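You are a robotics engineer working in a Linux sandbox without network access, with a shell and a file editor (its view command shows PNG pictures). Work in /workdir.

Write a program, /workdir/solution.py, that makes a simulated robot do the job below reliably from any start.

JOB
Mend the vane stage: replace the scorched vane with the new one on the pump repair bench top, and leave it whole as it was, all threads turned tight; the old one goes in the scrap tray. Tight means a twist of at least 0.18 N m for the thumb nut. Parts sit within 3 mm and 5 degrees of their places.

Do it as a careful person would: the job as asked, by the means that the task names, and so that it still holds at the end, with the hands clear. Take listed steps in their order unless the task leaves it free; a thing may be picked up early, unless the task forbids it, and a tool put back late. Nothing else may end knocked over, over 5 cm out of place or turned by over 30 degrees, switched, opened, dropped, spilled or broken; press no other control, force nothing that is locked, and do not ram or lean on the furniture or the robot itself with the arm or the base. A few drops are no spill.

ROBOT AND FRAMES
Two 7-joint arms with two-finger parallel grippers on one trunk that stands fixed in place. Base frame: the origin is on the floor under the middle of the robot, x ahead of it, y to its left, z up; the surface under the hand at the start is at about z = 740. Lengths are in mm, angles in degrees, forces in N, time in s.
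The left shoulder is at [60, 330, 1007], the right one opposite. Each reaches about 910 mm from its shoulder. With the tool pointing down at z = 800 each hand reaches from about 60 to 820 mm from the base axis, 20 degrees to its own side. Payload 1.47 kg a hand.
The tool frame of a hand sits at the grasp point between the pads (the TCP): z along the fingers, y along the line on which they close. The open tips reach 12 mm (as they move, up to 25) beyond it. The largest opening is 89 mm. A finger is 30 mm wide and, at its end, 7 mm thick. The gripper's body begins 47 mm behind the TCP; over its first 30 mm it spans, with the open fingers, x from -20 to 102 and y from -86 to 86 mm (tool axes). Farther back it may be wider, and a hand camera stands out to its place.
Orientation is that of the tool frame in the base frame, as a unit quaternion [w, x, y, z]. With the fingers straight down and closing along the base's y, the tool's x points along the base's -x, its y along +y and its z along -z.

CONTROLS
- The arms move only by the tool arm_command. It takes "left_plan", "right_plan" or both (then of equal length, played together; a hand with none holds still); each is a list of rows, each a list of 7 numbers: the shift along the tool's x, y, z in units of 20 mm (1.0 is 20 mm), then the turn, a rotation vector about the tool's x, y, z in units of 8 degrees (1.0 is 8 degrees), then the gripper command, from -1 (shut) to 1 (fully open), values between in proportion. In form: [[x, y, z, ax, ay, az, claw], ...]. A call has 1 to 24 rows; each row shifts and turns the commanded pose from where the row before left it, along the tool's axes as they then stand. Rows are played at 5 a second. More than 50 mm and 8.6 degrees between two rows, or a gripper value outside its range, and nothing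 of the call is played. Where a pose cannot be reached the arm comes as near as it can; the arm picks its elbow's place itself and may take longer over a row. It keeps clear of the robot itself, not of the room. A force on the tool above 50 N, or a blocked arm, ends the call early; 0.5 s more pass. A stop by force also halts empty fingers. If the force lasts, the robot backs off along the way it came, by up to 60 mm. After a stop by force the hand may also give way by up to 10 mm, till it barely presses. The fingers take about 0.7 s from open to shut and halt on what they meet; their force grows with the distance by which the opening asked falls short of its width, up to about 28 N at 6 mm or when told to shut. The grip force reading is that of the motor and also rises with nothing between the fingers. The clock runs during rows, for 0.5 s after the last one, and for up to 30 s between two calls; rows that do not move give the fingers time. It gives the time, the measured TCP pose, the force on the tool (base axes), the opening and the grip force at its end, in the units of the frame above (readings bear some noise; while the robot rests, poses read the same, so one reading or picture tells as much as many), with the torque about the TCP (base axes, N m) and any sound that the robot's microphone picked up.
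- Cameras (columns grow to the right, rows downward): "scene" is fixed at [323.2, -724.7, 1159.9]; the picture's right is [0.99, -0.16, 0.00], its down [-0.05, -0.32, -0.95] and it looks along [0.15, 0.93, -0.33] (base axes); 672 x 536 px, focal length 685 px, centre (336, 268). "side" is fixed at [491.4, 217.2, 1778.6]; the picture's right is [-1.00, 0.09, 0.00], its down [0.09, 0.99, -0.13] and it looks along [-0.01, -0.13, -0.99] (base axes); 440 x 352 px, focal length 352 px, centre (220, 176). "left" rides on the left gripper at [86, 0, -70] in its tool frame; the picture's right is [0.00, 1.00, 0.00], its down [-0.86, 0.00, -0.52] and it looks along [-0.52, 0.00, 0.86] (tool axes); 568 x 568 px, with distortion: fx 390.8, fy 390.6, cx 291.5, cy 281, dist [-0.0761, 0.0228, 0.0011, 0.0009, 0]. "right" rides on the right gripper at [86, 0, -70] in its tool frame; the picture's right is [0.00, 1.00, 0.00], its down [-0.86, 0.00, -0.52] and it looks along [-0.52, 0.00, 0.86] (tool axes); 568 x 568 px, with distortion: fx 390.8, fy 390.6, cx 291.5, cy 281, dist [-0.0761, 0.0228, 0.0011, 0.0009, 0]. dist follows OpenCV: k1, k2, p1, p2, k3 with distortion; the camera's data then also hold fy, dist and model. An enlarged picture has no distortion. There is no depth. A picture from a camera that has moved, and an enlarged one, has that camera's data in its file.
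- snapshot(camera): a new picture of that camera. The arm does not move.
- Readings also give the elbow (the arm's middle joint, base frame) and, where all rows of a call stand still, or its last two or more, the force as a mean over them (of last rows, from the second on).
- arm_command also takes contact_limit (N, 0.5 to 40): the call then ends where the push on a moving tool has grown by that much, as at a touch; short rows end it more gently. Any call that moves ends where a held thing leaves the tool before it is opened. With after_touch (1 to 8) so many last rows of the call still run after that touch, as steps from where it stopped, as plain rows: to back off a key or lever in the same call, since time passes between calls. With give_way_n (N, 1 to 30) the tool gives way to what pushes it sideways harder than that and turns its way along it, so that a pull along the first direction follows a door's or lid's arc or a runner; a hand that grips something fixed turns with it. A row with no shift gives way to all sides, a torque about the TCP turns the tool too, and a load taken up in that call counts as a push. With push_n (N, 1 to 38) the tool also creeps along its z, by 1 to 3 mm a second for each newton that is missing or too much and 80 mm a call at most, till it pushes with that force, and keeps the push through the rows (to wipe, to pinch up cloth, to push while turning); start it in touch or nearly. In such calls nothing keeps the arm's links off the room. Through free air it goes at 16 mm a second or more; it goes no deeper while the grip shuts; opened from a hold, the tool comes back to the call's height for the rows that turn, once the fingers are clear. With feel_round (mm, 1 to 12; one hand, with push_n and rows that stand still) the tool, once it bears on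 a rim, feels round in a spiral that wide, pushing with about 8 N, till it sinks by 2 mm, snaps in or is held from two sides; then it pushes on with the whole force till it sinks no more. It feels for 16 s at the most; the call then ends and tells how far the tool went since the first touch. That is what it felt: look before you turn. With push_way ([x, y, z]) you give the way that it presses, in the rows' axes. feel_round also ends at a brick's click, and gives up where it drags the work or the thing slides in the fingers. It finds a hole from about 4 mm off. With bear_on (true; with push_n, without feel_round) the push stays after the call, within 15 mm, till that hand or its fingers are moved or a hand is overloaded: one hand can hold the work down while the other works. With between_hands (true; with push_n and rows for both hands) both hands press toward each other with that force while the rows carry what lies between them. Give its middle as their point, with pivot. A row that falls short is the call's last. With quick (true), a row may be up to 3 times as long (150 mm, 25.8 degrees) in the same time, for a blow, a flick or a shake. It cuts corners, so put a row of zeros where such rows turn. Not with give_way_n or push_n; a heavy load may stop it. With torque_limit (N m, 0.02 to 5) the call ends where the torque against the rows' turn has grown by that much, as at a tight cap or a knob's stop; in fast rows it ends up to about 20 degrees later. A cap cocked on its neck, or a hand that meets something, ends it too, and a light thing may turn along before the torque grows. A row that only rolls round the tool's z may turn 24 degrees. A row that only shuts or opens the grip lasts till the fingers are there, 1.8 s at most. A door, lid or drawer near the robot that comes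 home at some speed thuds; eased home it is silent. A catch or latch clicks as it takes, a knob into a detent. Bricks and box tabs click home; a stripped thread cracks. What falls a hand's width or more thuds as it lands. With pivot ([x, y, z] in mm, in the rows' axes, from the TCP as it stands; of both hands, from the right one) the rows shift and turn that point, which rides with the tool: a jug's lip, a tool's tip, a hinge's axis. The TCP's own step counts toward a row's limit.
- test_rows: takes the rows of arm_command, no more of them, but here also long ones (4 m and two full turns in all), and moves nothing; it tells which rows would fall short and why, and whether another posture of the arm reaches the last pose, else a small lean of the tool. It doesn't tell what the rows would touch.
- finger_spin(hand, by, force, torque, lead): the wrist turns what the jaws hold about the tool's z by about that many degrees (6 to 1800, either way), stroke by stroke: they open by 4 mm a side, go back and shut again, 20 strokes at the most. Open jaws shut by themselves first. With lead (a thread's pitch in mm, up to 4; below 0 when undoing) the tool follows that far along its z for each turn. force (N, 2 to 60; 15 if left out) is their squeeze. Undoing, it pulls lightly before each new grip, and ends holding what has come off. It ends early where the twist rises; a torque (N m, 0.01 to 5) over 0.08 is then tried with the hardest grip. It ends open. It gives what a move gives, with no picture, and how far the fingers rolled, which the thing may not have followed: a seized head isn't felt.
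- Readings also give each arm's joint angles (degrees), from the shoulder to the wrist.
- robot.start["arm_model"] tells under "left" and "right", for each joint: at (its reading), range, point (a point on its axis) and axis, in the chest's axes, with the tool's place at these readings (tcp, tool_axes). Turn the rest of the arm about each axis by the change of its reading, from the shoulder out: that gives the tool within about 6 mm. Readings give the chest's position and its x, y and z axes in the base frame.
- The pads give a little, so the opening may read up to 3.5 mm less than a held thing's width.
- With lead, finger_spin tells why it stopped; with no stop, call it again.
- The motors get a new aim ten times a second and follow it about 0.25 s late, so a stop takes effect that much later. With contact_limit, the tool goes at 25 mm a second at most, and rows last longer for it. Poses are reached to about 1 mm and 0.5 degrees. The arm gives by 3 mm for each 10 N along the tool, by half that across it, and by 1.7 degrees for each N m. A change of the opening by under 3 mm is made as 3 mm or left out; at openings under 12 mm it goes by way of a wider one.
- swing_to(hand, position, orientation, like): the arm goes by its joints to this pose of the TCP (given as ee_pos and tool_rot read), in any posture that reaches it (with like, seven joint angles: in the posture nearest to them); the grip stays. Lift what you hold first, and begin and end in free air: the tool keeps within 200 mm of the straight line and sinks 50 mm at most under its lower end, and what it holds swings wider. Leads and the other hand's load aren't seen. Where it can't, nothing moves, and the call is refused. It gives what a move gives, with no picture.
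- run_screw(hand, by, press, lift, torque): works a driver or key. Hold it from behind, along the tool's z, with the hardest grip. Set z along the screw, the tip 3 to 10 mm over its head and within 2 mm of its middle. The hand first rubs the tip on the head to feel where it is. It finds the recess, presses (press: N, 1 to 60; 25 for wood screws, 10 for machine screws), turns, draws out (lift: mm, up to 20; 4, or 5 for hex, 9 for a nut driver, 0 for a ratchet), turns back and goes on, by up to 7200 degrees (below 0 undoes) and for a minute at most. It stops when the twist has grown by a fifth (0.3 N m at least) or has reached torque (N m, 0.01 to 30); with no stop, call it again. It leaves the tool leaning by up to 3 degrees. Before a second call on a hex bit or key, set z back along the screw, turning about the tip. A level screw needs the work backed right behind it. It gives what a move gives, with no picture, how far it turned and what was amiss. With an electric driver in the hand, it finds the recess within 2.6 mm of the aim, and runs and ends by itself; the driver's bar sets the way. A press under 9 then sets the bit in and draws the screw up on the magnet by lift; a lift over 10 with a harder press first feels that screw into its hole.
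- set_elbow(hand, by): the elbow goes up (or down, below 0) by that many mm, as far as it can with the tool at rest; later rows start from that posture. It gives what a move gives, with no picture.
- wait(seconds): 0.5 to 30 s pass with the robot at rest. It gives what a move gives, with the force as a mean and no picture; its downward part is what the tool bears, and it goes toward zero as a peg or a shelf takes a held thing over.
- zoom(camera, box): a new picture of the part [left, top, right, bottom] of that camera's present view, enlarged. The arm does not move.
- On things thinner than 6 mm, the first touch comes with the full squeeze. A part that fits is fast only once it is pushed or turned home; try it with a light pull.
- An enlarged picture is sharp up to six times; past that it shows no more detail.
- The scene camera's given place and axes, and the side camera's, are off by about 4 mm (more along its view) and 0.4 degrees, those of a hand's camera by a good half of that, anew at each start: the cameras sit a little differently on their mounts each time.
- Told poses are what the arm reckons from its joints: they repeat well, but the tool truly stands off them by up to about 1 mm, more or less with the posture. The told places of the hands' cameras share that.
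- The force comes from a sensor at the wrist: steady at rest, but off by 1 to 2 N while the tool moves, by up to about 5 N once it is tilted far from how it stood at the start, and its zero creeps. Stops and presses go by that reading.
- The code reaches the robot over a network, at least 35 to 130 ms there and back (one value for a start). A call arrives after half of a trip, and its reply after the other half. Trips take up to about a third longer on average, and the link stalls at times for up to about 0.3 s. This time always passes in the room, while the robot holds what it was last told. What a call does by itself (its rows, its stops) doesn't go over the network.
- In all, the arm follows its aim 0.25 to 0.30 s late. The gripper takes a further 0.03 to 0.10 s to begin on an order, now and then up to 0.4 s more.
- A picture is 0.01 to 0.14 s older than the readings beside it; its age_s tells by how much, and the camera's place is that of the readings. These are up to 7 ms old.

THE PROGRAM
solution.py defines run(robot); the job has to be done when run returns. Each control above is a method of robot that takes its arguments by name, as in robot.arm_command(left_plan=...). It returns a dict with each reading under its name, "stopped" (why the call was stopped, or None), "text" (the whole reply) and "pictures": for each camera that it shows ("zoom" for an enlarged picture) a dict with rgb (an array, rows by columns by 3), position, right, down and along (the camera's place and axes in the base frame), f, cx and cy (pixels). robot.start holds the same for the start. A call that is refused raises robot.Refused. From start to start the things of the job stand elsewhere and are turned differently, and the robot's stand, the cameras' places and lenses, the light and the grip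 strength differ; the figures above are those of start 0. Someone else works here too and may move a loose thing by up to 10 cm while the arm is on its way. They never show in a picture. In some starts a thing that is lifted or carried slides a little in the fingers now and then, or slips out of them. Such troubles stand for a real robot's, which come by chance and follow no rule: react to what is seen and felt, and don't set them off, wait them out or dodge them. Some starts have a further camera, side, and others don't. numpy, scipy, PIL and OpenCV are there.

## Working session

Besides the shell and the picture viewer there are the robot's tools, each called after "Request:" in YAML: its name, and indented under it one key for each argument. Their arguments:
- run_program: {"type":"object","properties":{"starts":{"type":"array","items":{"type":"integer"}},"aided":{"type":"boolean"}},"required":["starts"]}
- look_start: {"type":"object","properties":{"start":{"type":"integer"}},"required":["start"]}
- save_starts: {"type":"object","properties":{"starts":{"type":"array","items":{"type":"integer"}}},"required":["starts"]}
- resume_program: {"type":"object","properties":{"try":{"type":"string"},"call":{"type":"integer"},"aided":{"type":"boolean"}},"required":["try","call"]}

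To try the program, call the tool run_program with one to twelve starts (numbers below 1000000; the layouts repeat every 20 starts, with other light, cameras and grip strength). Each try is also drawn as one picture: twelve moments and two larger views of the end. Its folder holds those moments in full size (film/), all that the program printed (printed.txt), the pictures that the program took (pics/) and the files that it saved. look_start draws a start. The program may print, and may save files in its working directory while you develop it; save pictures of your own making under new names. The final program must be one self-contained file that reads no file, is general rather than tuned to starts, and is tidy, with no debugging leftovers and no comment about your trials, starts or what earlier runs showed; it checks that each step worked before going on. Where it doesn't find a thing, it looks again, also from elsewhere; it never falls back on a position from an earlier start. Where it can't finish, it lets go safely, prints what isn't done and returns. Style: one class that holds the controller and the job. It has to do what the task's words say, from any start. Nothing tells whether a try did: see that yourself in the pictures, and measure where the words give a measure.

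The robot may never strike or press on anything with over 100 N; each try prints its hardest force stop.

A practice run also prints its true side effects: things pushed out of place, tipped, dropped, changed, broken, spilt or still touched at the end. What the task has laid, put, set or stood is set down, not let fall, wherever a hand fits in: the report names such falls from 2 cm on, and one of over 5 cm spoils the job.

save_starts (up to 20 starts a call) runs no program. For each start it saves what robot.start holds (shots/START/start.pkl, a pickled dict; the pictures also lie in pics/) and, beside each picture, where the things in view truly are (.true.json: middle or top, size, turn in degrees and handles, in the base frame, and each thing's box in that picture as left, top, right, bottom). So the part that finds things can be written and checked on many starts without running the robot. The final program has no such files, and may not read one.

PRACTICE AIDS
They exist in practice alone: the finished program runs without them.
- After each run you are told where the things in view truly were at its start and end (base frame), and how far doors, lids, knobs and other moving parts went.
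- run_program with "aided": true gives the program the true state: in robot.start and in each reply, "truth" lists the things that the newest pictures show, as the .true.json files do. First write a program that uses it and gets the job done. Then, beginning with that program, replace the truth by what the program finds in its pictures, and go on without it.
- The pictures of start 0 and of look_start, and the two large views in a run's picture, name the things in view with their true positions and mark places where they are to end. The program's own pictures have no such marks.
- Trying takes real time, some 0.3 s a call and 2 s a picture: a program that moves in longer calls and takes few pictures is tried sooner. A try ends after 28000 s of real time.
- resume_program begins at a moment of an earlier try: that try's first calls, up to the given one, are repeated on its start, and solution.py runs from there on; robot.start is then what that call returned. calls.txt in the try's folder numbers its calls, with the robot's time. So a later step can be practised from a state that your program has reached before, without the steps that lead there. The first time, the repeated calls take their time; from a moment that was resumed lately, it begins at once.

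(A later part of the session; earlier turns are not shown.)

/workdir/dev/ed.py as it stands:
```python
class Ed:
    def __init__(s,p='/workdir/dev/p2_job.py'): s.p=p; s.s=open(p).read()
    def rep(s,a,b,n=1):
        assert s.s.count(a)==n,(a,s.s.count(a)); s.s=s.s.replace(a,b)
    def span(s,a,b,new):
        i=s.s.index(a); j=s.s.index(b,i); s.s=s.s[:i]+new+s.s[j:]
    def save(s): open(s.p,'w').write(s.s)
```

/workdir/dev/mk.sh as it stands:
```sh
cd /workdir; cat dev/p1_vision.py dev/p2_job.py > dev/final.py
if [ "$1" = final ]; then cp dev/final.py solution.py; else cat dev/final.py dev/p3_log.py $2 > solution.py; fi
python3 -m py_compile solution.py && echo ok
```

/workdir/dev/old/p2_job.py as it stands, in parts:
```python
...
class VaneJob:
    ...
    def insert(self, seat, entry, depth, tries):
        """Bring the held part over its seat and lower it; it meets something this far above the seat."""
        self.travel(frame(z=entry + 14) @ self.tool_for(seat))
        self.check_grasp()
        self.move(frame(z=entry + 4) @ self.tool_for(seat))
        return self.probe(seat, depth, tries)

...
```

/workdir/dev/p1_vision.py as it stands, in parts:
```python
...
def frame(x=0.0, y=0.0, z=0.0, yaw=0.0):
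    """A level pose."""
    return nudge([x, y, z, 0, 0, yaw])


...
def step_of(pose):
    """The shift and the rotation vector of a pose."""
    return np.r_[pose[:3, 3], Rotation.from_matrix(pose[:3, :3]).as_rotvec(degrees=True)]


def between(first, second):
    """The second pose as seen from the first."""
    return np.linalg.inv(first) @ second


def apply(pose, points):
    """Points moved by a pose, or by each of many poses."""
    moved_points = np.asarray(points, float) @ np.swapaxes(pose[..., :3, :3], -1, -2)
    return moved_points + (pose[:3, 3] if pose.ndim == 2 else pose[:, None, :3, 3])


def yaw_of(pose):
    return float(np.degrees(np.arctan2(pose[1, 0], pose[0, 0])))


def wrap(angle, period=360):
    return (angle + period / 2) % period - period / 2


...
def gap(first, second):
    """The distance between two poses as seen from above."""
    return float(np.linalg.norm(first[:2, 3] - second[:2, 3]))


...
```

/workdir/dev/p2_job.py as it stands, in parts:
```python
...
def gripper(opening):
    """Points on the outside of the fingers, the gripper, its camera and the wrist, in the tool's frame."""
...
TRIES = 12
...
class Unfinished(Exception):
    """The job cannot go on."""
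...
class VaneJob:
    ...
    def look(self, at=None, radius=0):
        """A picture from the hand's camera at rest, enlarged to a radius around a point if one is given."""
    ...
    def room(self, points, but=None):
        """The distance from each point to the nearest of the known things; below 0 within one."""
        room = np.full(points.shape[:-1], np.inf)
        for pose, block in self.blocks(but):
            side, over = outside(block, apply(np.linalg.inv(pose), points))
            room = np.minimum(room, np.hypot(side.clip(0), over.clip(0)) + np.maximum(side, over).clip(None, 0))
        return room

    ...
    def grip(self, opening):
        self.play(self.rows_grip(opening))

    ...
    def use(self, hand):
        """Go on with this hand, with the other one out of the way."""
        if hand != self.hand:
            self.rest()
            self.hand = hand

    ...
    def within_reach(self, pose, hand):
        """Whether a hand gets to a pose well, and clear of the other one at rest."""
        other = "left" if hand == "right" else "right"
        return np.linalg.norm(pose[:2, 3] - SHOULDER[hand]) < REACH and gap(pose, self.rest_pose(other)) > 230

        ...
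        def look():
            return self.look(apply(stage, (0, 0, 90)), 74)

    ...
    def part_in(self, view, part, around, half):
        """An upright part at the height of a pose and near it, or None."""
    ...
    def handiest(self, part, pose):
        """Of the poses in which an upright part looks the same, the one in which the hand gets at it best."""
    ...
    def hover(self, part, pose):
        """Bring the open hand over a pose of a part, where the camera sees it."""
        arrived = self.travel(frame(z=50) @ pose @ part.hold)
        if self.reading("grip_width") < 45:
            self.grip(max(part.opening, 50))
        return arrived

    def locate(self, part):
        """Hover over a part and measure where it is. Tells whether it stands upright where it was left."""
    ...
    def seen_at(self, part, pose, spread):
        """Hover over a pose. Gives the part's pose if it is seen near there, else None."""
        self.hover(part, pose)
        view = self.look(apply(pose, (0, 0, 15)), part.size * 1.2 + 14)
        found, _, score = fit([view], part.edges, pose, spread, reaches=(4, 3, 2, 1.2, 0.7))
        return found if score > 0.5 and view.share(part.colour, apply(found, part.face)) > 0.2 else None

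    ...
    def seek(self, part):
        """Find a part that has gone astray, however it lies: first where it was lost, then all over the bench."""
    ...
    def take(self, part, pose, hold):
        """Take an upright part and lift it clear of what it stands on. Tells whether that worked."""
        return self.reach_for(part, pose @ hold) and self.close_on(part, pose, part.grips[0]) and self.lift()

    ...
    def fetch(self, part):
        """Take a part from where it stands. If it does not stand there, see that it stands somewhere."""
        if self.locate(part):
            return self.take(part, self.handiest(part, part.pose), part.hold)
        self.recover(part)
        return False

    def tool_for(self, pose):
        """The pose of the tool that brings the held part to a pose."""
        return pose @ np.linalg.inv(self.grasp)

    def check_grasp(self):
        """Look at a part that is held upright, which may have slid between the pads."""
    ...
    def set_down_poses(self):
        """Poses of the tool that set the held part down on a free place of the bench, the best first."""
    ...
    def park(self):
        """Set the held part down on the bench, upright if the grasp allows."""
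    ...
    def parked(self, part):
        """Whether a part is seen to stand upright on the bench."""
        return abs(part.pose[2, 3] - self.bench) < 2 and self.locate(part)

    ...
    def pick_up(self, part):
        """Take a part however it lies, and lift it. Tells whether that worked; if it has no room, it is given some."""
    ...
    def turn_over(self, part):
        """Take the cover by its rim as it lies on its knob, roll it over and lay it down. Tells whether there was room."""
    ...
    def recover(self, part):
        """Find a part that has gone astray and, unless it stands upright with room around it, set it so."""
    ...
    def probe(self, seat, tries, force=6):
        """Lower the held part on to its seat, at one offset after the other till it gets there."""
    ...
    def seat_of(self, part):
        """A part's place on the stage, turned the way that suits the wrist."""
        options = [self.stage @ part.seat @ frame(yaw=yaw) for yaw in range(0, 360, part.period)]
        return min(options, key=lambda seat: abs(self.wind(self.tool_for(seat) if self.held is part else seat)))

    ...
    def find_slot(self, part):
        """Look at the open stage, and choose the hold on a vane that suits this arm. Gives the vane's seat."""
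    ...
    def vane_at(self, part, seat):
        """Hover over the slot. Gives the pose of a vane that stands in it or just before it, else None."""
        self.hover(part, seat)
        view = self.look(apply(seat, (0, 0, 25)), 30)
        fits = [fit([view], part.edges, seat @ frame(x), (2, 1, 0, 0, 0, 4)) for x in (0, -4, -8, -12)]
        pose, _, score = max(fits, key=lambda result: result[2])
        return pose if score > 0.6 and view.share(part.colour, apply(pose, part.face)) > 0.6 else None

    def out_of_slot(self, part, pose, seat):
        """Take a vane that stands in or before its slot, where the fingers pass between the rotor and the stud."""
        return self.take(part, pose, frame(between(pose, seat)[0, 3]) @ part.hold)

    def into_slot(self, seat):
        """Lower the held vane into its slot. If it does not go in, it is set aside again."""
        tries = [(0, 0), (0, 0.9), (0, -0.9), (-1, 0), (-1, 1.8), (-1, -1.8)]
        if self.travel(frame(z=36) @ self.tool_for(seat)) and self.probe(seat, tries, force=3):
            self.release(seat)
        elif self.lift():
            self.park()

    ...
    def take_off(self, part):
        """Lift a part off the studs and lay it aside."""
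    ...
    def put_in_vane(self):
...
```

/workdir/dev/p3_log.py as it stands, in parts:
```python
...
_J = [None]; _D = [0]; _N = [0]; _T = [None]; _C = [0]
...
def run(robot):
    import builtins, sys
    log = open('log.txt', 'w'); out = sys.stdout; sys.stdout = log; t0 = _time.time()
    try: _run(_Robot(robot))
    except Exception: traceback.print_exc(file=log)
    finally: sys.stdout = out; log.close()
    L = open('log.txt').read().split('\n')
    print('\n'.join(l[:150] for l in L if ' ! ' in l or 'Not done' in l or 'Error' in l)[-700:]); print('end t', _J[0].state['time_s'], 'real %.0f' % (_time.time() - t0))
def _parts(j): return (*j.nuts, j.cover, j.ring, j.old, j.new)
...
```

```bash
cd /workdir; python3 - <<'E'
import sys; sys.path.insert(0,'/workdir/dev')
from ed import Ed
e=Ed('/workdir/dev/p3_log.py')
e.rep("if ' ! ' in l or 'Not done' in l or 'Error' in l)[-700:]); print('end t', _J[0].state['time_s'], 'real %.0f' % (_time.time() - t0))","if ' ! ' in l or 'Not done' in l or 'Error' in l)[-500:]); print('end t', _J[0].state['time_s'], 'real %.0f' % (_time.time() - t0), 'short', sum('TRAVEL SHORT' in l for l in L), 'unwind', sum('UNWIND' in l for l in L), 'seek', sum('> seek' in l for l in L))")
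e.save()
E
sh dev/mk.sh
```

```text
ok
```

Request:
run_program:
  starts: [5,7,8,9,10,11,12,13,15,17,18,19]
  aided: true

```text
start 5: the program ran to its end; ended at 629 s after 444 calls; force stops 0; side effects: none; picture: runs/039_start5/film.png
truly, at the start (base frame, mm): vane middle [556.0, -350.0, 758.0], turned -90.0 degrees; stator ring middle [496.0, -100.0, 801.0], turned -90.0 degrees; end cover middle [496.0, -100.0, 828.0], turned -90.0 degrees; thumb nut middle [496.0, -50.0, 830.0], turned -90.0 degrees; thumb nut middle [496.0, -150.0, 830.0], turned -90.0 degrees; scrap top [539.0, 199.0, 744.0], turned -61.0 degrees; scrap tray middle [539.0, 199.0, 752.0], turned -61.0 degrees
truly, at the end (base frame, mm): vane middle [556.0, -361.0, 758.0], turned -90.0 degrees; vane middle [496.0, -79.0, 800.0], turned -90.0 degrees; stator ring middle [361.0, 50.0, 755.0], turned -120.0 degrees; end cover middle [372.0, -99.0, 752.0], turned -90.0 degrees; thumb nut middle [466.0, 51.0, 747.0], turned 126.0 degrees; thumb nut middle [466.0, -250.0, 747.0], turned 94.0 degrees; scorched vane middle [531.0, 196.0, 758.0], turned -91.0 degrees; scrap top [539.0, 199.0, 744.0], turned -61.0 degrees; scrap tray middle [539.0, 199.0, 752.0], turned -61.0 degrees
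 265.6  ! park Lost 
 407.8   ! feel_to Lost 
 407.8  ! lift Lost 
 623.5 ! put_in_vane Unfinished the new vane is not in its slot
Stopped: the new vane is not in its slot. Not done: put the new vane in, put the stator ring on, put the end cover on, tighten the first thumb nut, ti
end t 628.9 real 262 short 0 unwind 0 seek 1

start 7: the program ran to its end; ended at 674 s after 408 calls; force stops 0; side effects: none; picture: runs/039_start7/film.png
truly, at the start (base frame, mm): vane middle [656.0, -200.0, 758.0], turned -90.0 degrees; stator ring middle [596.0, 50.0, 801.0], turned -90.0 degrees; end cover middle [596.0, 50.0, 828.0], turned -90.0 degrees; thumb nut middle [596.0, 100.0, 830.0], turned -90.0 degrees; thumb nut middle [596.0, 0.0, 830.0], turned -90.0 degrees; scrap top [556.0, 280.0, 744.0], turned -63.0 degrees; scrap tray middle [556.0, 280.0, 752.0], turned -63.0 degrees
truly, at the end (base frame, mm): vane middle [596.0, 29.0, 800.0], turned -90.0 degrees; stator ring middle [596.0, 51.0, 801.0], turned -90.0 degrees; end cover middle [595.0, 50.0, 828.0], turned -90.0 degrees; thumb nut middle [596.0, 100.0, 830.0], turned 111.0 degrees; thumb nut middle [596.0, 0.0, 830.0], turned 103.0 degrees; scorched vane middle [553.0, 277.0, 758.0], turned -90.0 degrees; scrap top [556.0, 280.0, 744.0], turned -63.0 degrees; scrap tray middle [556.0, 280.0, 752.0], turned -63.0 degrees

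end t 674.1 real 296 short 0 unwind 1 seek 0

start 8: the program ran to its end; ended at 654 s after 413 calls; force stops 0; side effects: none; picture: runs/039_start8/film.png
truly, at the start (base frame, mm): vane middle [556.0, -300.0, 758.0], turned -90.0 degrees; stator ring middle [496.0, -50.0, 801.0], turned -90.0 degrees; end cover middle [496.0, -50.0, 828.0], turned -90.0 degrees; thumb nut middle [496.0, 0.0, 830.0], turned -90.0 degrees; thumb nut middle [496.0, -100.0, 830.0], turned -90.0 degrees; scrap top [522.0, 239.0, 744.0], turned -97.0 degrees; scrap tray middle [522.0, 239.0, 752.0], turned -97.0 degrees; vane stage leaflet middle [743.0, -74.0, 873.0], turned -93.0 degrees
truly, at the end (base frame, mm): vane middle [496.0, -29.0, 800.0], turned -90.0 degrees; stator ring middle [496.0, -50.0, 801.0], turned -90.0 degrees; end cover middle [497.0, -50.0, 828.0], turned -90.0 degrees; thumb nut middle [496.0, 0.0, 830.0], turned 99.0 degrees; thumb nut middle [496.0, -100.0, 830.0], turned 83.0 degrees; scorched vane middle [521.0, 236.0, 758.0], turned -89.0 degrees; scrap top [522.0, 239.0, 744.0], turned -97.0 degrees; scrap tray middle [522.0, 239.0, 752.0], turned -97.0 degrees

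end t 654.1 real 296 short 0 unwind 1 seek 0

start 9: the program ran to its end; ended at 782 s after 500 calls; force stops 0; side effects: none; picture: runs/039_start9/film.png
truly, at the start (base frame, mm): vane middle [606.0, -350.0, 758.0], turned -90.0 degrees; stator ring middle [546.0, -100.0, 801.0], turned -90.0 degrees; end cover middle [546.0, -100.0, 828.0], turned -90.0 degrees; thumb nut middle [546.0, -50.0, 830.0], turned -90.0 degrees; thumb nut middle [546.0, -150.0, 830.0], turned -90.0 degrees; scrap top [568.0, 200.0, 744.0], turned -100.0 degrees; scrap tray middle [568.0, 200.0, 752.0], turned -100.0 degrees; vane stage leaflet middle [756.0, -170.0, 873.0], turned -91.0 degrees
truly, at the end (base frame, mm): vane middle [546.0, -121.0, 800.0], turned -90.0 degrees; stator ring middle [546.0, -99.0, 801.0], turned -90.0 degrees; end cover middle [546.0, -99.0, 828.0], turned -90.0 degrees; thumb nut middle [546.0, -50.0, 830.0], turned 100.0 degrees; thumb nut middle [546.0, -150.0, 830.0], turned -125.0 degrees; scorched vane middle [560.0, 198.0, 758.0], turned -90.0 degrees; scrap top [568.0, 200.0, 744.0], turned -100.0 degrees; scrap tray middle [568.0, 200.0, 752.0], turned -100.0 degrees
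 146.2  ! park Lost 
end t 781.9 real 348 short 0 unwind 1 seek 1

start 10: the program ran to its end; ended at 782 s after 490 calls; force stops 0; side effects: none; picture: runs/039_start10/film.png
truly, at the start (base frame, mm): vane middle [556.0, -250.0, 758.0], turned -90.0 degrees; stator ring middle [496.0, 0.0, 801.0], turned -90.0 degrees; end cover middle [496.0, 0.0, 828.0], turned -90.0 degrees; thumb nut middle [496.0, 50.0, 830.0], turned -90.0 degrees; thumb nut middle [496.0, -50.0, 830.0], turned -90.0 degrees; scrap top [575.0, 281.0, 744.0], turned -81.0 degrees; vane stage leaflet middle [751.0, -83.0, 873.0], turned -75.0 degrees; scrap tray middle [575.0, 281.0, 752.0], turned -81.0 degrees
truly, at the end (base frame, mm): vane middle [496.0, 21.0, 800.0], turned -90.0 degrees; stator ring middle [496.0, 0.0, 801.0], turned -90.0 degrees; end cover middle [496.0, 0.0, 828.0], turned -90.0 degrees; thumb nut middle [496.0, 50.0, 830.0], turned 93.0 degrees; thumb nut middle [496.0, -50.0, 830.0], turned 51.0 degrees; scorched vane middle [575.0, 280.0, 758.0], turned -120.0 degrees; scrap top [575.0, 281.0, 744.0], turned -81.0 degrees; scrap tray middle [575.0, 281.0, 752.0], turned -81.0 degrees
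 490.3  ! onto_studs Lost 
end t 781.7 real 353 short 0 unwind 1 seek 1

start 11: the program ran to its end; ended at 682 s after 400 calls; force stops 0; side effects: none; picture: runs/039_start11/film.png
truly, at the start (base frame, mm): vane middle [556.0, -300.0, 758.0], turned -90.0 degrees; stator ring middle [496.0, -50.0, 801.0], turned -90.0 degrees; end cover middle [496.0, -50.0, 828.0], turned -90.0 degrees; thumb nut middle [496.0, 0.0, 830.0], turned -90.0 degrees; thumb nut middle [496.0, -100.0, 830.0], turned -90.0 degrees; scrap top [543.0, 270.0, 744.0], turned -113.0 degrees; scrap tray middle [543.0, 270.0, 752.0], turned -113.0 degrees; vane stage leaflet middle [736.0, -107.0, 873.0], turned -93.0 degrees
truly, at the end (base frame, mm): vane middle [496.0, -71.0, 800.0], turned -90.0 degrees; vane middle [496.0, -29.0, 800.0], turned -90.0 degrees; stator ring middle [497.0, -49.0, 801.0], turned -90.0 degrees; end cover middle [496.0, -50.0, 828.0], turned -90.0 degrees; thumb nut middle [496.0, 0.0, 830.0], turned 73.0 degrees; thumb nut middle [496.0, -100.0, 830.0], turned -53.0 degrees; scorched vane middle [543.0, 267.0, 758.0], turned -90.0 degrees; scrap top [543.0, 270.0, 744.0], turned -113.0 degrees; scrap tray middle [543.0, 270.0, 752.0], turned -113.0 degrees

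end t 681.6 real 298 short 0 unwind 1 seek 0

start 12: the program ran to its end; ended at 728 s after 462 calls; force stops 0; side effects: none; picture: runs/039_start12/film.png
truly, at the start (base frame, mm): vane middle [506.0, -200.0, 758.0], turned -90.0 degrees; stator ring middle [446.0, 50.0, 801.0], turned -90.0 degrees; end cover middle [446.0, 50.0, 828.0], turned -90.0 degrees; thumb nut middle [446.0, 100.0, 830.0], turned -90.0 degrees; thumb nut middle [446.0, 0.0, 830.0], turned -90.0 degrees; scrap top [471.0, 275.0, 744.0], turned -81.0 degrees; scrap tray middle [471.0, 275.0, 752.0], turned -81.0 degrees; vane stage leaflet middle [738.0, 64.0, 873.0], turned -78.0 degrees
truly, at the end (base frame, mm): vane middle [445.0, 29.0, 800.0], turned 90.0 degrees; vane middle [446.0, 71.0, 800.0], turned -90.0 degrees; stator ring middle [447.0, 50.0, 801.0], turned -90.0 degrees; end cover middle [446.0, 51.0, 828.0], turned -90.0 degrees; thumb nut middle [446.0, 100.0, 830.0], turned 67.0 degrees; thumb nut middle [446.0, 0.0, 830.0], turned 67.0 degrees; scorched vane middle [468.0, 275.0, 758.0], turned -89.0 degrees; scrap top [471.0, 275.0, 744.0], turned -81.0 degrees; scrap tray middle [471.0, 275.0, 752.0], turned -81.0 degrees

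end t 728.4 real 331 short 1 unwind 1 seek 0

start 13: the program ran to its end; ended at 786 s after 507 calls; force stops 0; side effects: none; picture: runs/039_start13/film.png
truly, at the start (base frame, mm): vane middle [506.0, -250.0, 758.0], turned -90.0 degrees; stator ring middle [446.0, 0.0, 801.0], turned -90.0 degrees; end cover middle [446.0, 0.0, 828.0], turned -90.0 degrees; thumb nut middle [446.0, 50.0, 830.0], turned -90.0 degrees; thumb nut middle [446.0, -50.0, 830.0], turned -90.0 degrees; scrap top [484.0, 239.0, 744.0], turned -79.0 degrees; scrap tray middle [484.0, 239.0, 752.0], turned -79.0 degrees; vane stage leaflet middle [704.0, -47.0, 873.0], turned -79.0 degrees
truly, at the end (base frame, mm): vane middle [446.0, -21.0, 800.0], turned -90.0 degrees; vane middle [446.0, 21.0, 800.0], turned -90.0 degrees; stator ring middle [447.0, 0.0, 801.0], turned -90.0 degrees; end cover middle [446.0, 0.0, 828.0], turned -90.0 degrees; thumb nut middle [446.0, 50.0, 830.0], turned -25.0 degrees; thumb nut middle [446.0, -50.0, 830.0], turned 81.0 degrees; scorched vane middle [487.0, 241.0, 758.0], turned -106.0 degrees; scrap top [484.0, 239.0, 744.0], turned -79.0 degrees; scrap tray middle [484.0, 239.0, 752.0], turned -79.0 degrees; ring binder middle [736.0, 540.0, 899.0], turned -90.0 degrees
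 303.7  ! park Lost 
 506.9  ! onto_studs Lost 
end t 786.2 real 358 short 0 unwind 2 seek 2

start 15: the program ran to its end; ended at 631 s after 393 calls; force stops 0; side effects: none; picture: runs/039_start15/film.png
truly, at the start (base frame, mm): vane middle [556.0, -200.0, 758.0], turned -90.0 degrees; stator ring middle [496.0, 50.0, 801.0], turned -90.0 degrees; end cover middle [496.0, 50.0, 828.0], turned -90.0 degrees; thumb nut middle [496.0, 100.0, 830.0], turned -90.0 degrees; thumb nut middle [496.0, 0.0, 830.0], turned -90.0 degrees; scrap top [438.0, 266.0, 744.0], turned -122.0 degrees; scrap tray middle [438.0, 266.0, 752.0], turned -122.0 degrees
truly, at the end (base frame, mm): vane middle [497.0, 29.0, 800.0], turned -90.0 degrees; vane middle [496.0, 71.0, 800.0], turned -90.0 degrees; stator ring middle [496.0, 50.0, 801.0], turned -90.0 degrees; end cover middle [496.0, 50.0, 828.0], turned -90.0 degrees; thumb nut middle [496.0, 100.0, 830.0], turned 91.0 degrees; thumb nut middle [496.0, 0.0, 830.0], turned 112.0 degrees; scorched vane middle [433.0, 265.0, 758.0], turned -90.0 degrees; scrap top [438.0, 266.0, 744.0], turned -122.0 degrees; scrap tray middle [438.0, 266.0, 752.0], turned -122.0 degrees

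end t 630.8 real 286 short 0 unwind 1 seek 0

start 17: the program ran to its end; ended at 661 s after 402 calls; force stops 0; side effects: none; picture: runs/039_start17/film.png
truly, at the start (base frame, mm): vane middle [506.0, -150.0, 758.0], turned -90.0 degrees; stator ring middle [446.0, 100.0, 801.0], turned -90.0 degrees; end cover middle [446.0, 100.0, 828.0], turned -90.0 degrees; thumb nut middle [446.0, 150.0, 830.0], turned -90.0 degrees; thumb nut middle [446.0, 50.0, 830.0], turned -90.0 degrees; scrap top [609.0, 316.0, 744.0], turned -88.0 degrees; scrap tray middle [609.0, 316.0, 752.0], turned -88.0 degrees; vane stage leaflet middle [718.0, -6.0, 873.0], turned -95.0 degrees
truly, at the end (base frame, mm): vane middle [446.0, 79.0, 800.0], turned -90.0 degrees; vane middle [446.0, 121.0, 800.0], turned -90.0 degrees; stator ring middle [447.0, 100.0, 801.0], turned -90.0 degrees; end cover middle [446.0, 99.0, 828.0], turned -90.0 degrees; thumb nut middle [446.0, 150.0, 830.0], turned 98.0 degrees; thumb nut middle [446.0, 50.0, 830.0], turned 103.0 degrees; scorched vane middle [606.0, 315.0, 758.0], turned -120.0 degrees; scrap top [609.0, 316.0, 744.0], turned -88.0 degrees; ring binder middle [736.0, 640.0, 899.0], turned -90.0 degrees

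end t 660.5 real 302 short 0 unwind 1 seek 0

start 18: the program ran to its end; ended at 723 s after 435 calls; force stops 0; side effects: none; picture: runs/039_start18/film.png
truly, at the start (base frame, mm): vane middle [506.0, -300.0, 758.0], turned -90.0 degrees; stator ring middle [446.0, -50.0, 801.0], turned -90.0 degrees; end cover middle [446.0, -50.0, 828.0], turned -90.0 degrees; thumb nut middle [446.0, 0.0, 830.0], turned -90.0 degrees; thumb nut middle [446.0, -100.0, 830.0], turned -90.0 degrees; scrap top [474.0, 169.0, 744.0], turned -99.0 degrees; scrap tray middle [474.0, 169.0, 752.0], turned -99.0 degrees; vane stage leaflet middle [692.0, -138.0, 873.0], turned -103.0 degrees
truly, at the end (base frame, mm): vane middle [446.0, -71.0, 800.0], turned -90.0 degrees; vane middle [446.0, -29.0, 800.0], turned -90.0 degrees; stator ring middle [446.0, -50.0, 801.0], turned -90.0 degrees; end cover middle [447.0, -49.0, 828.0], turned -90.0 degrees; thumb nut middle [446.0, 0.0, 830.0], turned 98.0 degrees; thumb nut middle [446.0, -100.0, 830.0], turned 94.0 degrees; scorched vane middle [471.0, 168.0, 758.0], turned -90.0 degrees; scrap top [474.0, 169.0, 744.0], turned -99.0 degrees; scrap tray middle [474.0, 169.0, 752.0], turned -99.0 degrees

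end t 722.9 real 322 short 0 unwind 2 seek 1

start 19: the program ran to its end; ended at 705 s after 445 calls; force stops 0; side effects: none; picture: runs/039_start19/film.png
truly, at the start (base frame, mm): vane middle [506.0, -200.0, 758.0], turned -90.0 degrees; stator ring middle [446.0, 50.0, 801.0], turned -90.0 degrees; end cover middle [446.0, 50.0, 828.0], turned -90.0 degrees; thumb nut middle [446.0, 100.0, 830.0], turned -90.0 degrees; thumb nut middle [446.0, 0.0, 830.0], turned -90.0 degrees; scrap top [610.0, 315.0, 744.0], turned -94.0 degrees; scrap tray middle [610.0, 315.0, 752.0], turned -94.0 degrees
truly, at the end (base frame, mm): vane middle [446.0, 29.0, 800.0], turned -90.0 degrees; vane middle [446.0, 71.0, 800.0], turned -90.0 degrees; stator ring middle [446.0, 50.0, 801.0], turned -90.0 degrees; end cover middle [446.0, 50.0, 828.0], turned -90.0 degrees; thumb nut middle [446.0, 100.0, 830.0], turned 98.0 degrees; thumb nut middle [446.0, 0.0, 830.0], turned 104.0 degrees; scorched vane middle [610.0, 316.0, 758.0], turned -120.0 degrees; scrap top [610.0, 315.0, 744.0], turned -94.0 degrees

end t 705.4 real 319 short 0 unwind 1 seek 1
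```

```bash
cd /workdir; sed -n '/> put_in_vane/,$p' runs/039_start5/log.txt | cut -c1-175 | head -24; for s in 18 19; do echo == $s; grep -B7 -A6 "> seek" runs/039_start$s/log.txt | cut -c1-150; done; echo == 12;  sed -n '/> put_in_vane/,/> put_on/p' runs/039_start12/log.txt | cut -c1-150 | grep -v "feel_to\|lift ="; grep -h UNWIND runs/039*/log.txt | cut -c1-80
```

```text
 381.1 > put_in_vane left
 393.3  find_slot new vane = <495.5 -120.2 785.6 y90.2>
 396.7  part_in v41 new vane <554.5 -348.5 743.6 y92.5> 15 = <555.9 -348.9 743.5 y90.3>
 403.9  feel_to <555.9 -357.3 794.9 y90.3 t-0.2,31.2> = -0.06 at <556.4 -357.3 794.8 y90.5 t-0.2,31.2> F [0.1, 0.2, -0.3] w 20.4
 405.9  close_on new vane <555.9 -348.9 743.5 y90.3> grip6 = True at <556.3 -357.3 794.9 y90.5 t-0.2,31.2> F [0.1, 0.1, -0.3] w 5.9
 405.9    # stopped in row 2 (right hand): the held thing left  F [0.2, -0.4, -0.4] w 0.0 [555.8, -377.8, 826.6] J [20.8, 32.2, -44.9, 109.9, 55.4, 74.0, -142.3]
 407.8   ! feel_to Lost 
 407.8  ! lift Lost 
 412.7  vane_at new vane <495.5 -120.2 785.6 y90.2> = None
 416.5  part_in v43 new vane <555.6 -369.4 775.2 y90.3> 15 = <555.1 -357.8 775.0 y89.6>
 418.8  part_in v44 new vane <555.1 -357.8 775.0 y89.6> 15 = <555.3 -355.0 774.8 y89.5>
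 423.6  feel_to <555.2 -363.4 826.1 y89.5 t0.3,31.2> = -0.54 at <554.5 -363.3 825.6 y89.5 t0.4,31.2> F [-0.1, 0.1, -0.4] w 19.9
 431.5   feel_to <555.0 -385.2 859.7 y89.5 t0.3,31.2> = 0.22 at <554.6 -385.5 859.2 y89.5 t0.4,31.2> F [0.4, -0.4, -0.4] w 19.9
 431.5  close_on new vane <555.3 -355.0 774.8 y89.5> grip6 = False at <554.6 -385.5 859.2 y89.5 t0.4,31.2> F [0.4, -0.4, -0.4] w 19.9
 436.0  vane_at new vane <495.5 -120.2 785.6 y90.2> = None
 439.8  part_in v46 new vane <555.3 -355.0 774.8 y89.5> 15 = <555.3 -354.1 774.6 y88.9>
 444.6  feel_to <555.1 -362.6 826.0 y88.9 t0.6,31.2> = -0.46 at <555.2 -362.6 825.5 y89.1 t0.5,31.1> F [0.2, -0.2, -0.3] w 19.9
 449.6   feel_to <554.7 -384.3 859.5 y88.9 t0.6,31.2> = 0.11 at <554.8 -384.3 859.4 y89.0 t0.7,31.2> F [0.3, -0.1, -0.7] w 19.9
 449.6  close_on new vane <555.3 -354.1 774.6 y88.9> grip6 = False at <554.8 -384.3 859.4 y89.0 t0.7,31.2> F [0.3, -0.1, -0.7] w 19.9
 454.3  vane_at new vane <495.5 -120.2 785.6 y90.2> = None
 457.9  part_in v48 new vane <555.3 -354.1 774.6 y88.9> 15 = <555.4 -354.0 774.5 y89.4>
 462.7  feel_to <555.3 -362.4 825.9 y89.4 t0.3,31.2> = -0.57 at <555.5 -362.1 825.3 y89.7 t0.3,31.2> F [0.5, -0.1, -0.2] w 19.9
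 467.9   feel_to <555.1 -384.2 859.4 y89.4 t0.3,31.2> = 0.48 at <555.2 -383.8 859.1 y89.7 t0.3,31.2> F [0.1, -0.2, -0.2] w 19.9
 467.9  close_on new vane <555.4 -354.0 774.5 y89.4> grip6 = False at <555.2 -383.8 859.1 y89.7 t0.3,31.2> F [0.1, -0.2, -0.2] w 19.9
== 18
 402.2  > into_slot right <445.2 -71.3 786.2 y90.0>
 410.2   feel_to <446.2 -79.6 834.4 y90.0 t-0.0,31.0> 3 = 3.14 at <446.1 -79.3 837.5 y90.1 t-0.0,30.9> F [-0.2, -1.0, 0.8] w 6.1
 410.2   > release right <445.2 -71.3 786.2 y90.0>
 415.5  vane_at new vane <445.2 -71.3 786.2 y90.0> = <445.4 -71.3 786.2 y90.3>
 415.5 > put_on right stator ring
 419.9  part_in v34 stator ring <398.9 -214.6 740.4 y30.3> 15 = None
 419.9  > recover right stator ring
 419.9   > seek right stator ring
 439.4    likely_points (v35,v36,v37,v38) stator ring [ 398.85 -214.65  740.44] = ([ 362.85 -265.65  754.2 ],[ 299.85 -316.65  746.2 ],[ 287.85 -232.6
 458.4    pose_in (v39,v40,v41,v42) stator ring [ 362.85 -265.65  754.2 ] = <347.5 -276.8 740.2 y28.8>
 463.3  seen_at stator ring <444.8 -49.2 786.2 y90.1> (1,1,1,1,1,1) = None
 467.0  part_in v44 stator ring <347.5 -276.8 740.2 y28.8> 15 = <347.9 -276.7 740.5 y28.8>
 471.7  feel_to <347.9 -276.7 766.5 y28.8> = 0.13 at <347.6 -276.8 766.6 y28.7> F [-0.1, -0.5, 0.2] w 88.9
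 474.2  close_on stator ring <347.9 -276.7 740.5 y28.8> grip78 = True at <347.4 -276.7 766.8 y28.7> F [0.0, -0.9, 0.8] w 78.1
== 19
 401.2   feel_to <446.8 19.9 834.5 y89.9 t0.1,31.2> 3 = 31.57 at <446.8 20.0 866.1 y89.5 t0.2,31.2> F [-0.4, 0.3, 0.0] w 6.1
 406.1   feel_to <445.9 19.9 834.5 y89.9 t0.1,31.2> 3 = 2.47 at <446.4 19.7 837.0 y90.0 t-0.1,31.2> F [-0.6, 0.2, 1.3] w 6.1
 406.1   > release right <445.8 28.1 786.2 y89.9>
 411.0  vane_at new vane <445.8 28.1 786.2 y89.9> = <446.0 28.1 786.2 y89.8>
 411.0 > put_on right stator ring
 414.8  part_in v34 stator ring <310.7 215.5 740.5 y89.8> 15 = None
 414.8  > recover right stator ring
 414.8   > seek right stator ring
 434.1    likely_points (v35,v36,v37,v38) stator ring [310.69 215.54 740.55] = ([334.69 269.54 754.2 ],[337.69 188.54 754.2 ],[334.69 350.54 746.2 ])
 452.9    pose_in (v39,v40,v41,v42) stator ring [334.69 269.54 754.2 ] = <334.7 264.6 740.2 y-88.0>
 458.6  seen_at stator ring <445.6 50.2 786.2 y89.8> (1,1,1,1,1,1) = None
 462.3  part_in v44 stator ring <334.7 264.6 740.2 y-88.0> 15 = <334.8 264.7 740.3 y91.9>
 467.5  feel_to <334.8 264.7 766.3 y91.9> = -0.55 at <334.3 264.9 765.7 y91.9> F [-0.1, 0.0, 0.9] w 88.7
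 470.0  close_on stator ring <334.8 264.7 740.3 y91.9> grip78 = True at <334.6 264.6 766.7 y91.9> F [-0.9, -1.2, 1.7] w 77.9
== 12
 368.2 > put_in_vane left
 383.6  find_slot new vane = <447.7 27.6 785.0 y89.7>
 389.8  part_in v33 new vane <506.9 -186.1 743.0 y94.6> 15 = <507.9 -199.2 743.0 y89.8>
 392.3  part_in v34 new vane <507.9 -199.2 743.0 y89.8> 15 = <507.7 -199.2 743.0 y89.9>
 401.1  close_on new vane <507.7 -199.2 743.0 y-90.1> grip6 = True at <508.3 -190.9 794.5 y-90.3 t0.2,-31.2> F [-1.3, 0.3, -0.2] w 6.0
 403.4  > into_slot right <447.7 27.6 785.0 y89.7>
 439.3   > park right
 445.8    > release right <343.7 51.0 739.0 y119.5>
 451.7  vane_at new vane <447.7 27.6 785.0 y89.7> = None
 454.5  part_in v36 new vane <343.7 51.0 739.0 y119.5> 15 = <341.2 53.9 739.0 y120.4>
 461.4  close_on new vane <341.2 53.9 739.0 y120.4> grip6 = True at <345.6 46.4 790.2 y120.4 t-15.7,27.0> F [-1.2, 0.2, -0.1] w 6.0
 463.7  > into_slot right <447.7 27.6 785.0 y89.7>
 470.5   > release right <447.7 27.6 785.0 y89.7>
 475.7  vane_at new vane <447.7 27.6 785.0 y89.7> = <447.1 28.1 785.0 y90.5>
 475.7 > put_on right stator ring
 319.7   UNWIND [123.8, 35.3, -156.7, 128.7, 13.2, 84.5, -127.7] -> [-22.2, -31.
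 333.4   UNWIND [173.5, -42.3, -117.5, 94.4, -40.2, 68.5, -24.1] -> [40.4, 21.1,
 325.3   UNWIND [119.1, 30.5, -156.7, 125.8, 11.4, 82.9, -132.1] -> [-28.3, -27.
  62.6 UNWIND [94.1, -22.4, -75.0, 116.8, -22.8, 70.7, -71.9] -> [11.2, -4.3, -0
 381.8   UNWIND [123.9, 34.9, -157.0, 128.6, 13.1, 84.4, -128.1] -> [-22.4, -31.
 301.8   UNWIND [51.3, -57.3, -47.6, 122.5, -39.5, 101.2, -77.9] -> [-27.9, -27.
 304.3   UNWIND [77.1, -81.2, -43.4, 118.5, -54.7, 124.3, -59.7] -> [-28.2, -27.
  65.3 UNWIND [92.7, -33.5, -74.3, 116.9, -33.3, 75.8, -63.5] -> [3.7, -5.3, 0.2
 324.4   UNWIND [132.3, 38.5, -157.5, 130.6, 13.8, 85.8, -120.9] -> [-13.4, -34.
 309.2   UNWIND [65.3, -71.3, -47.0, 120.9, -48.7, 113.1, -67.5] -> [-28.5, -27.
 165.2   UNWIND [65.1, -71.4, -47.1, 121.0, -48.9, 112.6, -68.1] -> [-29.7, -27.
 311.7   UNWIND [173.5, -42.4, -117.3, 94.8, -39.9, 68.5, -24.2] -> [40.4, 20.4,
 218.5  UNWIND [123.6, -50.9, -113.4, 131.3, 8.1, 55.8, -121.3] -> [13.4, 0.0, -
```

```bash
cd /workdir; sed -n '/> put_in_vane/,/> put_on/p' runs/039_start12/log.txt | cut -c1-170 | grep "feel_to\|#\|SHORT" | head -16; grep -h "SHORT" runs/039_start12/log.txt | cut -c1-170;  grep -h "mount" runs/039_start12/log.txt | cut -c1-220; for s in 5 7 8 9 10 11 12 13 15 17 18 19; do echo -n "$s: "; sed -n '/> put_in_vane/,/> put_on/p' runs/039_start$s/log.txt | grep "feel_to.* 3 = " | sed -E 's/.* 3 = ([-0-9.]+).*/\1/' | tr '\n' ' '; sed -n '/> put_on/,$p' runs/039_start$s/log.txt | grep "feel_to.* 6 = " | sed -E 's/.* 6 = ([-0-9.]+).*/| \1/' | tr '\n' ' '; echo; done
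```

```text
 398.5  feel_to <507.8 -190.8 794.4 y-90.1 t-0.0,-31.2> = 0.11 at <507.6 -190.0 794.5 y-90.3 t0.2,-31.2> F [-1.1, 0.3, -0.6] w 19.6
 403.4   feel_to <507.8 -168.3 829.0 y-90.1 t-0.0,-31.2> 14 = -0.60 at <507.4 -168.2 829.6 y-90.3 t0.2,-31.2> F [-0.9, -0.1, -1.1] w 6.0
 412.8   feel_to <447.2 19.3 833.5 y89.7 t0.2,31.2> 3 = 20.54 at <447.0 19.7 854.0 y89.7 t0.3,31.0> F [-0.8, 0.7, 0.1] w 6.0
 416.6   feel_to <446.3 19.3 833.5 y89.7 t0.2,31.2> 3 = 20.06 at <446.6 18.6 853.5 y89.6 t0.2,31.4> F [0.5, 1.1, -0.1] w 6.0
 420.4   feel_to <448.1 19.3 833.5 y89.7 t0.2,31.2> 3 = 20.25 at <447.7 19.5 853.7 y89.8 t0.3,31.0> F [-1.8, 0.3, 0.1] w 6.0
 424.1   feel_to <447.2 18.3 833.5 y89.7 t0.2,31.2> 3 = 19.95 at <447.5 18.2 853.4 y89.5 t0.1,31.4> F [-0.9, 0.4, 0.0] w 6.0
 429.5   feel_to <445.4 18.3 833.5 y89.7 t0.2,31.2> 3 = 20.05 at <445.8 18.7 853.5 y89.7 t0.7,30.9> F [2.9, 0.1, -0.2] w 6.0
 436.4   feel_to <449.0 18.3 833.5 y89.7 t0.2,31.2> 3 = 19.62 at <449.1 18.2 853.1 y89.6 t-0.9,31.4> F [-4.5, 0.5, 1.2] w 6.0
 439.3    feel_to <449.1 18.2 869.3 y89.6 t-0.9,31.4> 14 = 1.20 at <448.9 18.4 868.1 y89.7 t-0.7,31.3> F [-1.0, 0.8, -0.5] w 6.0
 445.8    feel_to <346.4 43.6 786.3 y119.6 t-15.4,27.1> = 3.96 at <347.2 43.7 790.2 y119.6 t-15.1,27.0> F [-1.3, 0.4, 0.2] w 6.0
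 459.4  feel_to <345.4 46.7 790.3 y120.4 t-15.8,26.9> = -0.34 at <345.6 46.4 790.0 y120.4 t-15.7,27.0> F [-1.0, 0.6, -0.1] w 20.0
 463.7   feel_to <356.8 27.3 824.9 y120.4 t-15.8,26.9> 14 = 0.09 at <356.8 26.9 824.6 y120.4 t-15.7,27.0> F [-1.5, 0.6, -0.4] w 6.0
 470.5   feel_to <447.2 18.9 833.2 y89.7 t0.2,31.2> 3 = 2.88 at <447.2 18.6 836.1 y89.8 t0.5,31.3> F [-1.1, 0.3, 1.1] w 6.0
  37.0 TRAVEL SHORT <445.6 50.3 930.2 y134.6> at <442.8 51.3 933.0 y134.8 t-0.0,0.5> J [69.5, 16.5, -27.6, 103.9, 9.0, 61.4, -96.3]
  27.0 fit (v1,v2,v3,v4,v5,v6) <445.6 50.3 740.2 y90.2> d [ 0.15 -1.05  0.    0.    0.    0.47] q0.86 mount [-0.77 -0.83  3.06  0.13  0.03 -0.39]
  56.8 fit (v7,v8,v9,v10,v11,v12) <447.6 51.0 739.0 y89.8> d [ 0.56  0.03  0.    0.    0.   -0.52] q0.94 mount [ 0.6   0.54 -2.54 -0.08 -0.06  0.52]
5: 
7: 3.02 | 3.15 | 2.58 | 3.12 | 3.37 
8: 3.06 | 2.77 | 2.31 | 2.87 | 2.74 
9: 4.01 | 3.23 | 2.58 | -0.35 | -0.07 | 2.98 | 3.17 
10: 31.39 2.40 | 3.30 | 2.71 | 3.45 | 3.55 
11: 2.81 | 3.46 | 2.58 | 3.45 | 3.12 
12: 20.54 20.06 20.25 19.95 20.05 19.62 2.88 | 3.45 | 2.16 | 3.70 | 3.56 
13: 2.97 | 3.28 | 2.65 | 3.51 | 3.22 
15: 2.85 | 3.26 | 2.65 | 2.95 | 3.22 
17: 3.49 | 3.27 | 2.75 | 3.77 | 3.73 
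18: 3.14 | 3.42 | 2.93 | 3.18 | 3.23 
19: 31.57 2.47 | 3.05 | 2.62 | 3.21 | 3.45 
```

```bash
cd /workdir; cat > /tmp/e.py <<'E'
import sys; sys.path.insert(0,'/workdir/dev')
from ed import Ed
e=Ed()
e.rep('''    pose: np.ndarray = None     # where it was last seen or left
''','''    pose: np.ndarray = None     # where it was last seen or left
    lost: bool = False          # it has fallen from there
''')
e.rep('''                self.held.pose, self.held = self.tool() @ self.grasp, None
''','''                self.held.pose, self.held.lost, self.held = self.tool() @ self.grasp, True, None
''')
e.rep('''        part.pose, self.astray = None, part
''','''        part.pose, part.lost, self.astray = None, False, part
''')
e.rep('''        part.pose = pose
        self.grip(min(self.width + 12, 89))''','''        part.pose, part.lost = pose, False
        self.grip(min(self.width + 12, 89))''')
e.span('        if part.pose[2, 2] < 0.999:\n            return False\n        for _ in range(2):','    def seen_at(','''        if part.lost or part.pose[2, 2] < 0.999:
            return False
        for _ in range(2):
            guess = self.handiest(part, part.pose)
            self.hover(part, guess)
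            pose = self.part_in(self.look(apply(guess, (0, 0, 15)), part.size + 25), part, guess, 18)
            if pose is None:
                return False
            turn = wrap(yaw_of(pose) - yaw_of(guess), part.period)
            part.pose = frame(*pose[:3, 3], yaw_of(guess) + turn)
            if gap(pose, guess) < 8 and abs(turn) < 15:
                break
        return True

''')
e.rep('''            if self.new.pose is not None:
                self.holder = frame(z=-4) @ self.new.pose
                return
''','''            if self.new.pose is not None and self.locate(self.new):
                self.holder = frame(z=-4) @ self.new.pose
                return
''')
e.span('    def fetch(self, part):','    def tool_for(','''    def fetch(self, part):
        """Take a part from where it stands. If that fails, see that it stands somewhere for the next try."""
        found = self.locate(part)
        if found and self.take(part, part.pose, part.hold):
            return True
        self.recover(part, move=found)
        return False

''')
e.rep('''    def set_down_poses(self):
        """Poses of the tool that set the held part down on a free place of the bench, the best first."""''',
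'''    def set_down_poses(self, hands):
        """Poses of the tool that set the held part down on a free place that these hands reach, the best first."""''')
e.rep("if free > 22 and self.within_reach(frame(*spot), self.hand):","if free > 22 and all(self.within_reach(frame(*spot), name) for name in hands):")
e.rep('''    def park(self):
        """Set the held part down on the bench, upright if the grasp allows."""
        part, tried = self.held, []
        for tool in self.set_down_poses():''','''    def park(self, for_hand=None):
        """Set the held part down on the bench, upright if the grasp allows."""
        part, tried = self.held, []
        for tool in self.set_down_poses({self.hand, for_hand or self.hand}):''')
e.span('    def recover(self, part):','    def probe(','''    def recover(self, part, move=False):
        """Find a part that has gone astray and, unless it stands well on the bench and may stay, set it so."""
        hand = self.hand
        self.seek(part)
        tool = self.handiest(part, part.pose) @ part.hold
        ready = (not move and part.pose[2, 2] > 0.999 and abs(part.pose[2, 3] - self.bench) < 2
                 and self.within_reach(part.pose, hand)
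                 and self.room(apply(tool, gripper(part.opening)), part).min() > 3)
        with suppress(Lost):
            if not (ready or part.pose[2, 2] < -0.98 and self.turn_over(part)) and self.pick_up(part):
                self.park(hand)
        self.use(hand)

''')
e.rep("tries = [(0, 0), (0, 0.9), (0, -0.9), (-1, 0), (-1, 1.8), (-1, -1.8)]","tries = [(0, 0), (0, 0.9), (0, -0.9), (-1, 0), (-2, 0), (-1, 1.8), (-1, -1.8)]")
e.span('''        part.pose = self.seat_of(part)
        for _ in range(TRIES):''','        raise Unfinished(f"the {part.name} does not come off")','''        for _ in range(TRIES):
            if self.parked(part):
                return
            with suppress(Lost):
                if self.fetch(part):
                    self.check_grasp()
                    self.park()
''')
e.span('        seat, pose = self.find_slot(part), None','        raise Unfinished("the new vane is not in its slot")','''        seat = self.find_slot(part)
        for _ in range(TRIES):
            pose = self.vane_at(part, seat)
            with suppress(Lost):
                if pose is None:
                    if self.fetch(part):
                        self.into_slot(seat)
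                    continue
                part.pose, off = pose, step_of(between(seat, pose))
                if np.linalg.norm(off[:3]) < 1.3 and abs(off[5]) < 3:
                    return
                if self.out_of_slot(part, pose, seat):
                    self.park()
''')
e.rep('''                if np.linalg.norm(off[:3]) < 2.5 and np.linalg.norm(off[3:5]) < 3:
                    return
''','''                if np.linalg.norm(off[:3]) < 2.5 and np.linalg.norm(off[3:5]) < 3:
                    return
            if part is self.ring:       # it may have upset the new vane
                self.take_off(part)
                self.put_in_vane()
''')
e.save()
E
python3 /tmp/e.py; cat dev/e3.py
```

```text
import random
def _drop(job, part, target, lo, hi, rng):
    """carry towards target and open the fingers once the part is d mm from where it started"""
    d = rng.uniform(lo, hi); start = job.aim[job.hand]; play = job.play
    def cut(rows, **k):
        p = start.copy(); n = len(rows) - 1
        for i, r in enumerate(rows):
            p = p @ nudge(np.r_[r[:3] * 20, r[3:6] * 8])
            if np.linalg.norm(p[:3, 3] - start[:3, 3]) > d: n = max(i - 1, 0); break
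        rows = [r.copy() for r in rows[:n + 2]]
        for r in rows[n:]: r[6] = 1
        job.held = None; job.claw[job.hand] = 1.0
        play(rows); job.aim[job.hand] = hanging(sloped(0), yaw_of(job.tool())); job.aim[job.hand][:3, 3] = job.tool()[:3, 3]
        raise Lost
    job.play = cut; grasp = job.grasp
    try: job.travel(target)
    except Lost: pass
    del job.play
    part.pose = job.tool() @ grasp
    _p('DROPPED', part.name, 'd%.0f' % d, 'at rel', part.pose[:3, 3] - job.stage[:3, 3])
def _truth(job, part, at):
    name = {'new vane': 'vane'}.get(part.name, part.name)
    T = [t for t in _T[0] or [] if t['name'] == name]
    return min(T, key=lambda t: np.linalg.norm(np.array(t['centre'][:2]) - at[:2])) if T else None
def _shoot(job, part):
    at = part.pose[:3, 3].copy(); part.pose = None; n0 = _N[0] + 1; found = []
    look = job.look
    def lk(*a):
        v = look(*a); t = _truth(job, part, at)
        if t: found.append(t)
        return v
    job.look = lk
    job.look_round(at, 230)
    if found:
        t = min(found, key=lambda t: np.linalg.norm(np.array(t['centre'][:2]) - at[:2])); c = np.array(t['centre'])
        job.look_round(c + (3, -3, 0), c[2] - job.bench + 135, part.size + 32)
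        _p('CASE', part.name, 'views', n0, 'rel', c - job.stage[:3, 3], 'tilt', t['tilt'], 'yaw', t['yaw'], np.array(t['foot_top_z']) - job.bench)
        pickle.dump(dict(name=part.name, at=at, n0=n0, truth=t), open('case%03d.pkl' % n0, 'wb'))
        part.pose = frame(c[0], c[1], t['foot_top_z'][0], t['yaw'])
    else: _p('CASE', part.name, 'not seen')
    del job.look
def _run(robot):
    job = VaneJob(robot); _J[0] = job
    rng = random.Random(int(sum(robot.start['right_ee_pos']) * 10))
    job.get_ready()
    for p in job.nuts:
        job.use_for(p.pose, 'right')
        try:
            if job.unscrew(p, job.nut_rise(p)): _drop(job, p, job.set_down_poses()[0], 10, 90, rng)
        except Lost: _p('NATURAL')
        _shoot(job, p)
    for p in (job.cover, job.ring):
        job.use_for(job.stage, 'right'); p.pose = job.seat_of(p)
        try:
            if not job.locate(p): _p('blocked'); return
            if job.take(p, job.handiest(p, p.pose), p.hold): _drop(job, p, job.set_down_poses()[0], 50, 120, rng)
        except Lost: _p('NATURAL')
        _shoot(job, p)
    job.use('left'); slot = job.find_slot(); p = job.old; p.pose = job.seat_of(p, slot)
    try:
        if job.out_of_slot(p, slot, p.pose): _drop(job, p, frame(*job.tray[:2, 3], job.bench + 80, -100) @ DOWN, 30, 220, rng)
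    except Lost: _p('NATURAL')
    _shoot(job, p)
    job.use('right'); p = job.new
    try:
        if job.fetch(p): _drop(job, p, frame(z=45) @ job.tool_for(job.seat_of(p, slot)), 100, 260, rng)
    except Lost: _p('NATURAL')
    _shoot(job, p)
```

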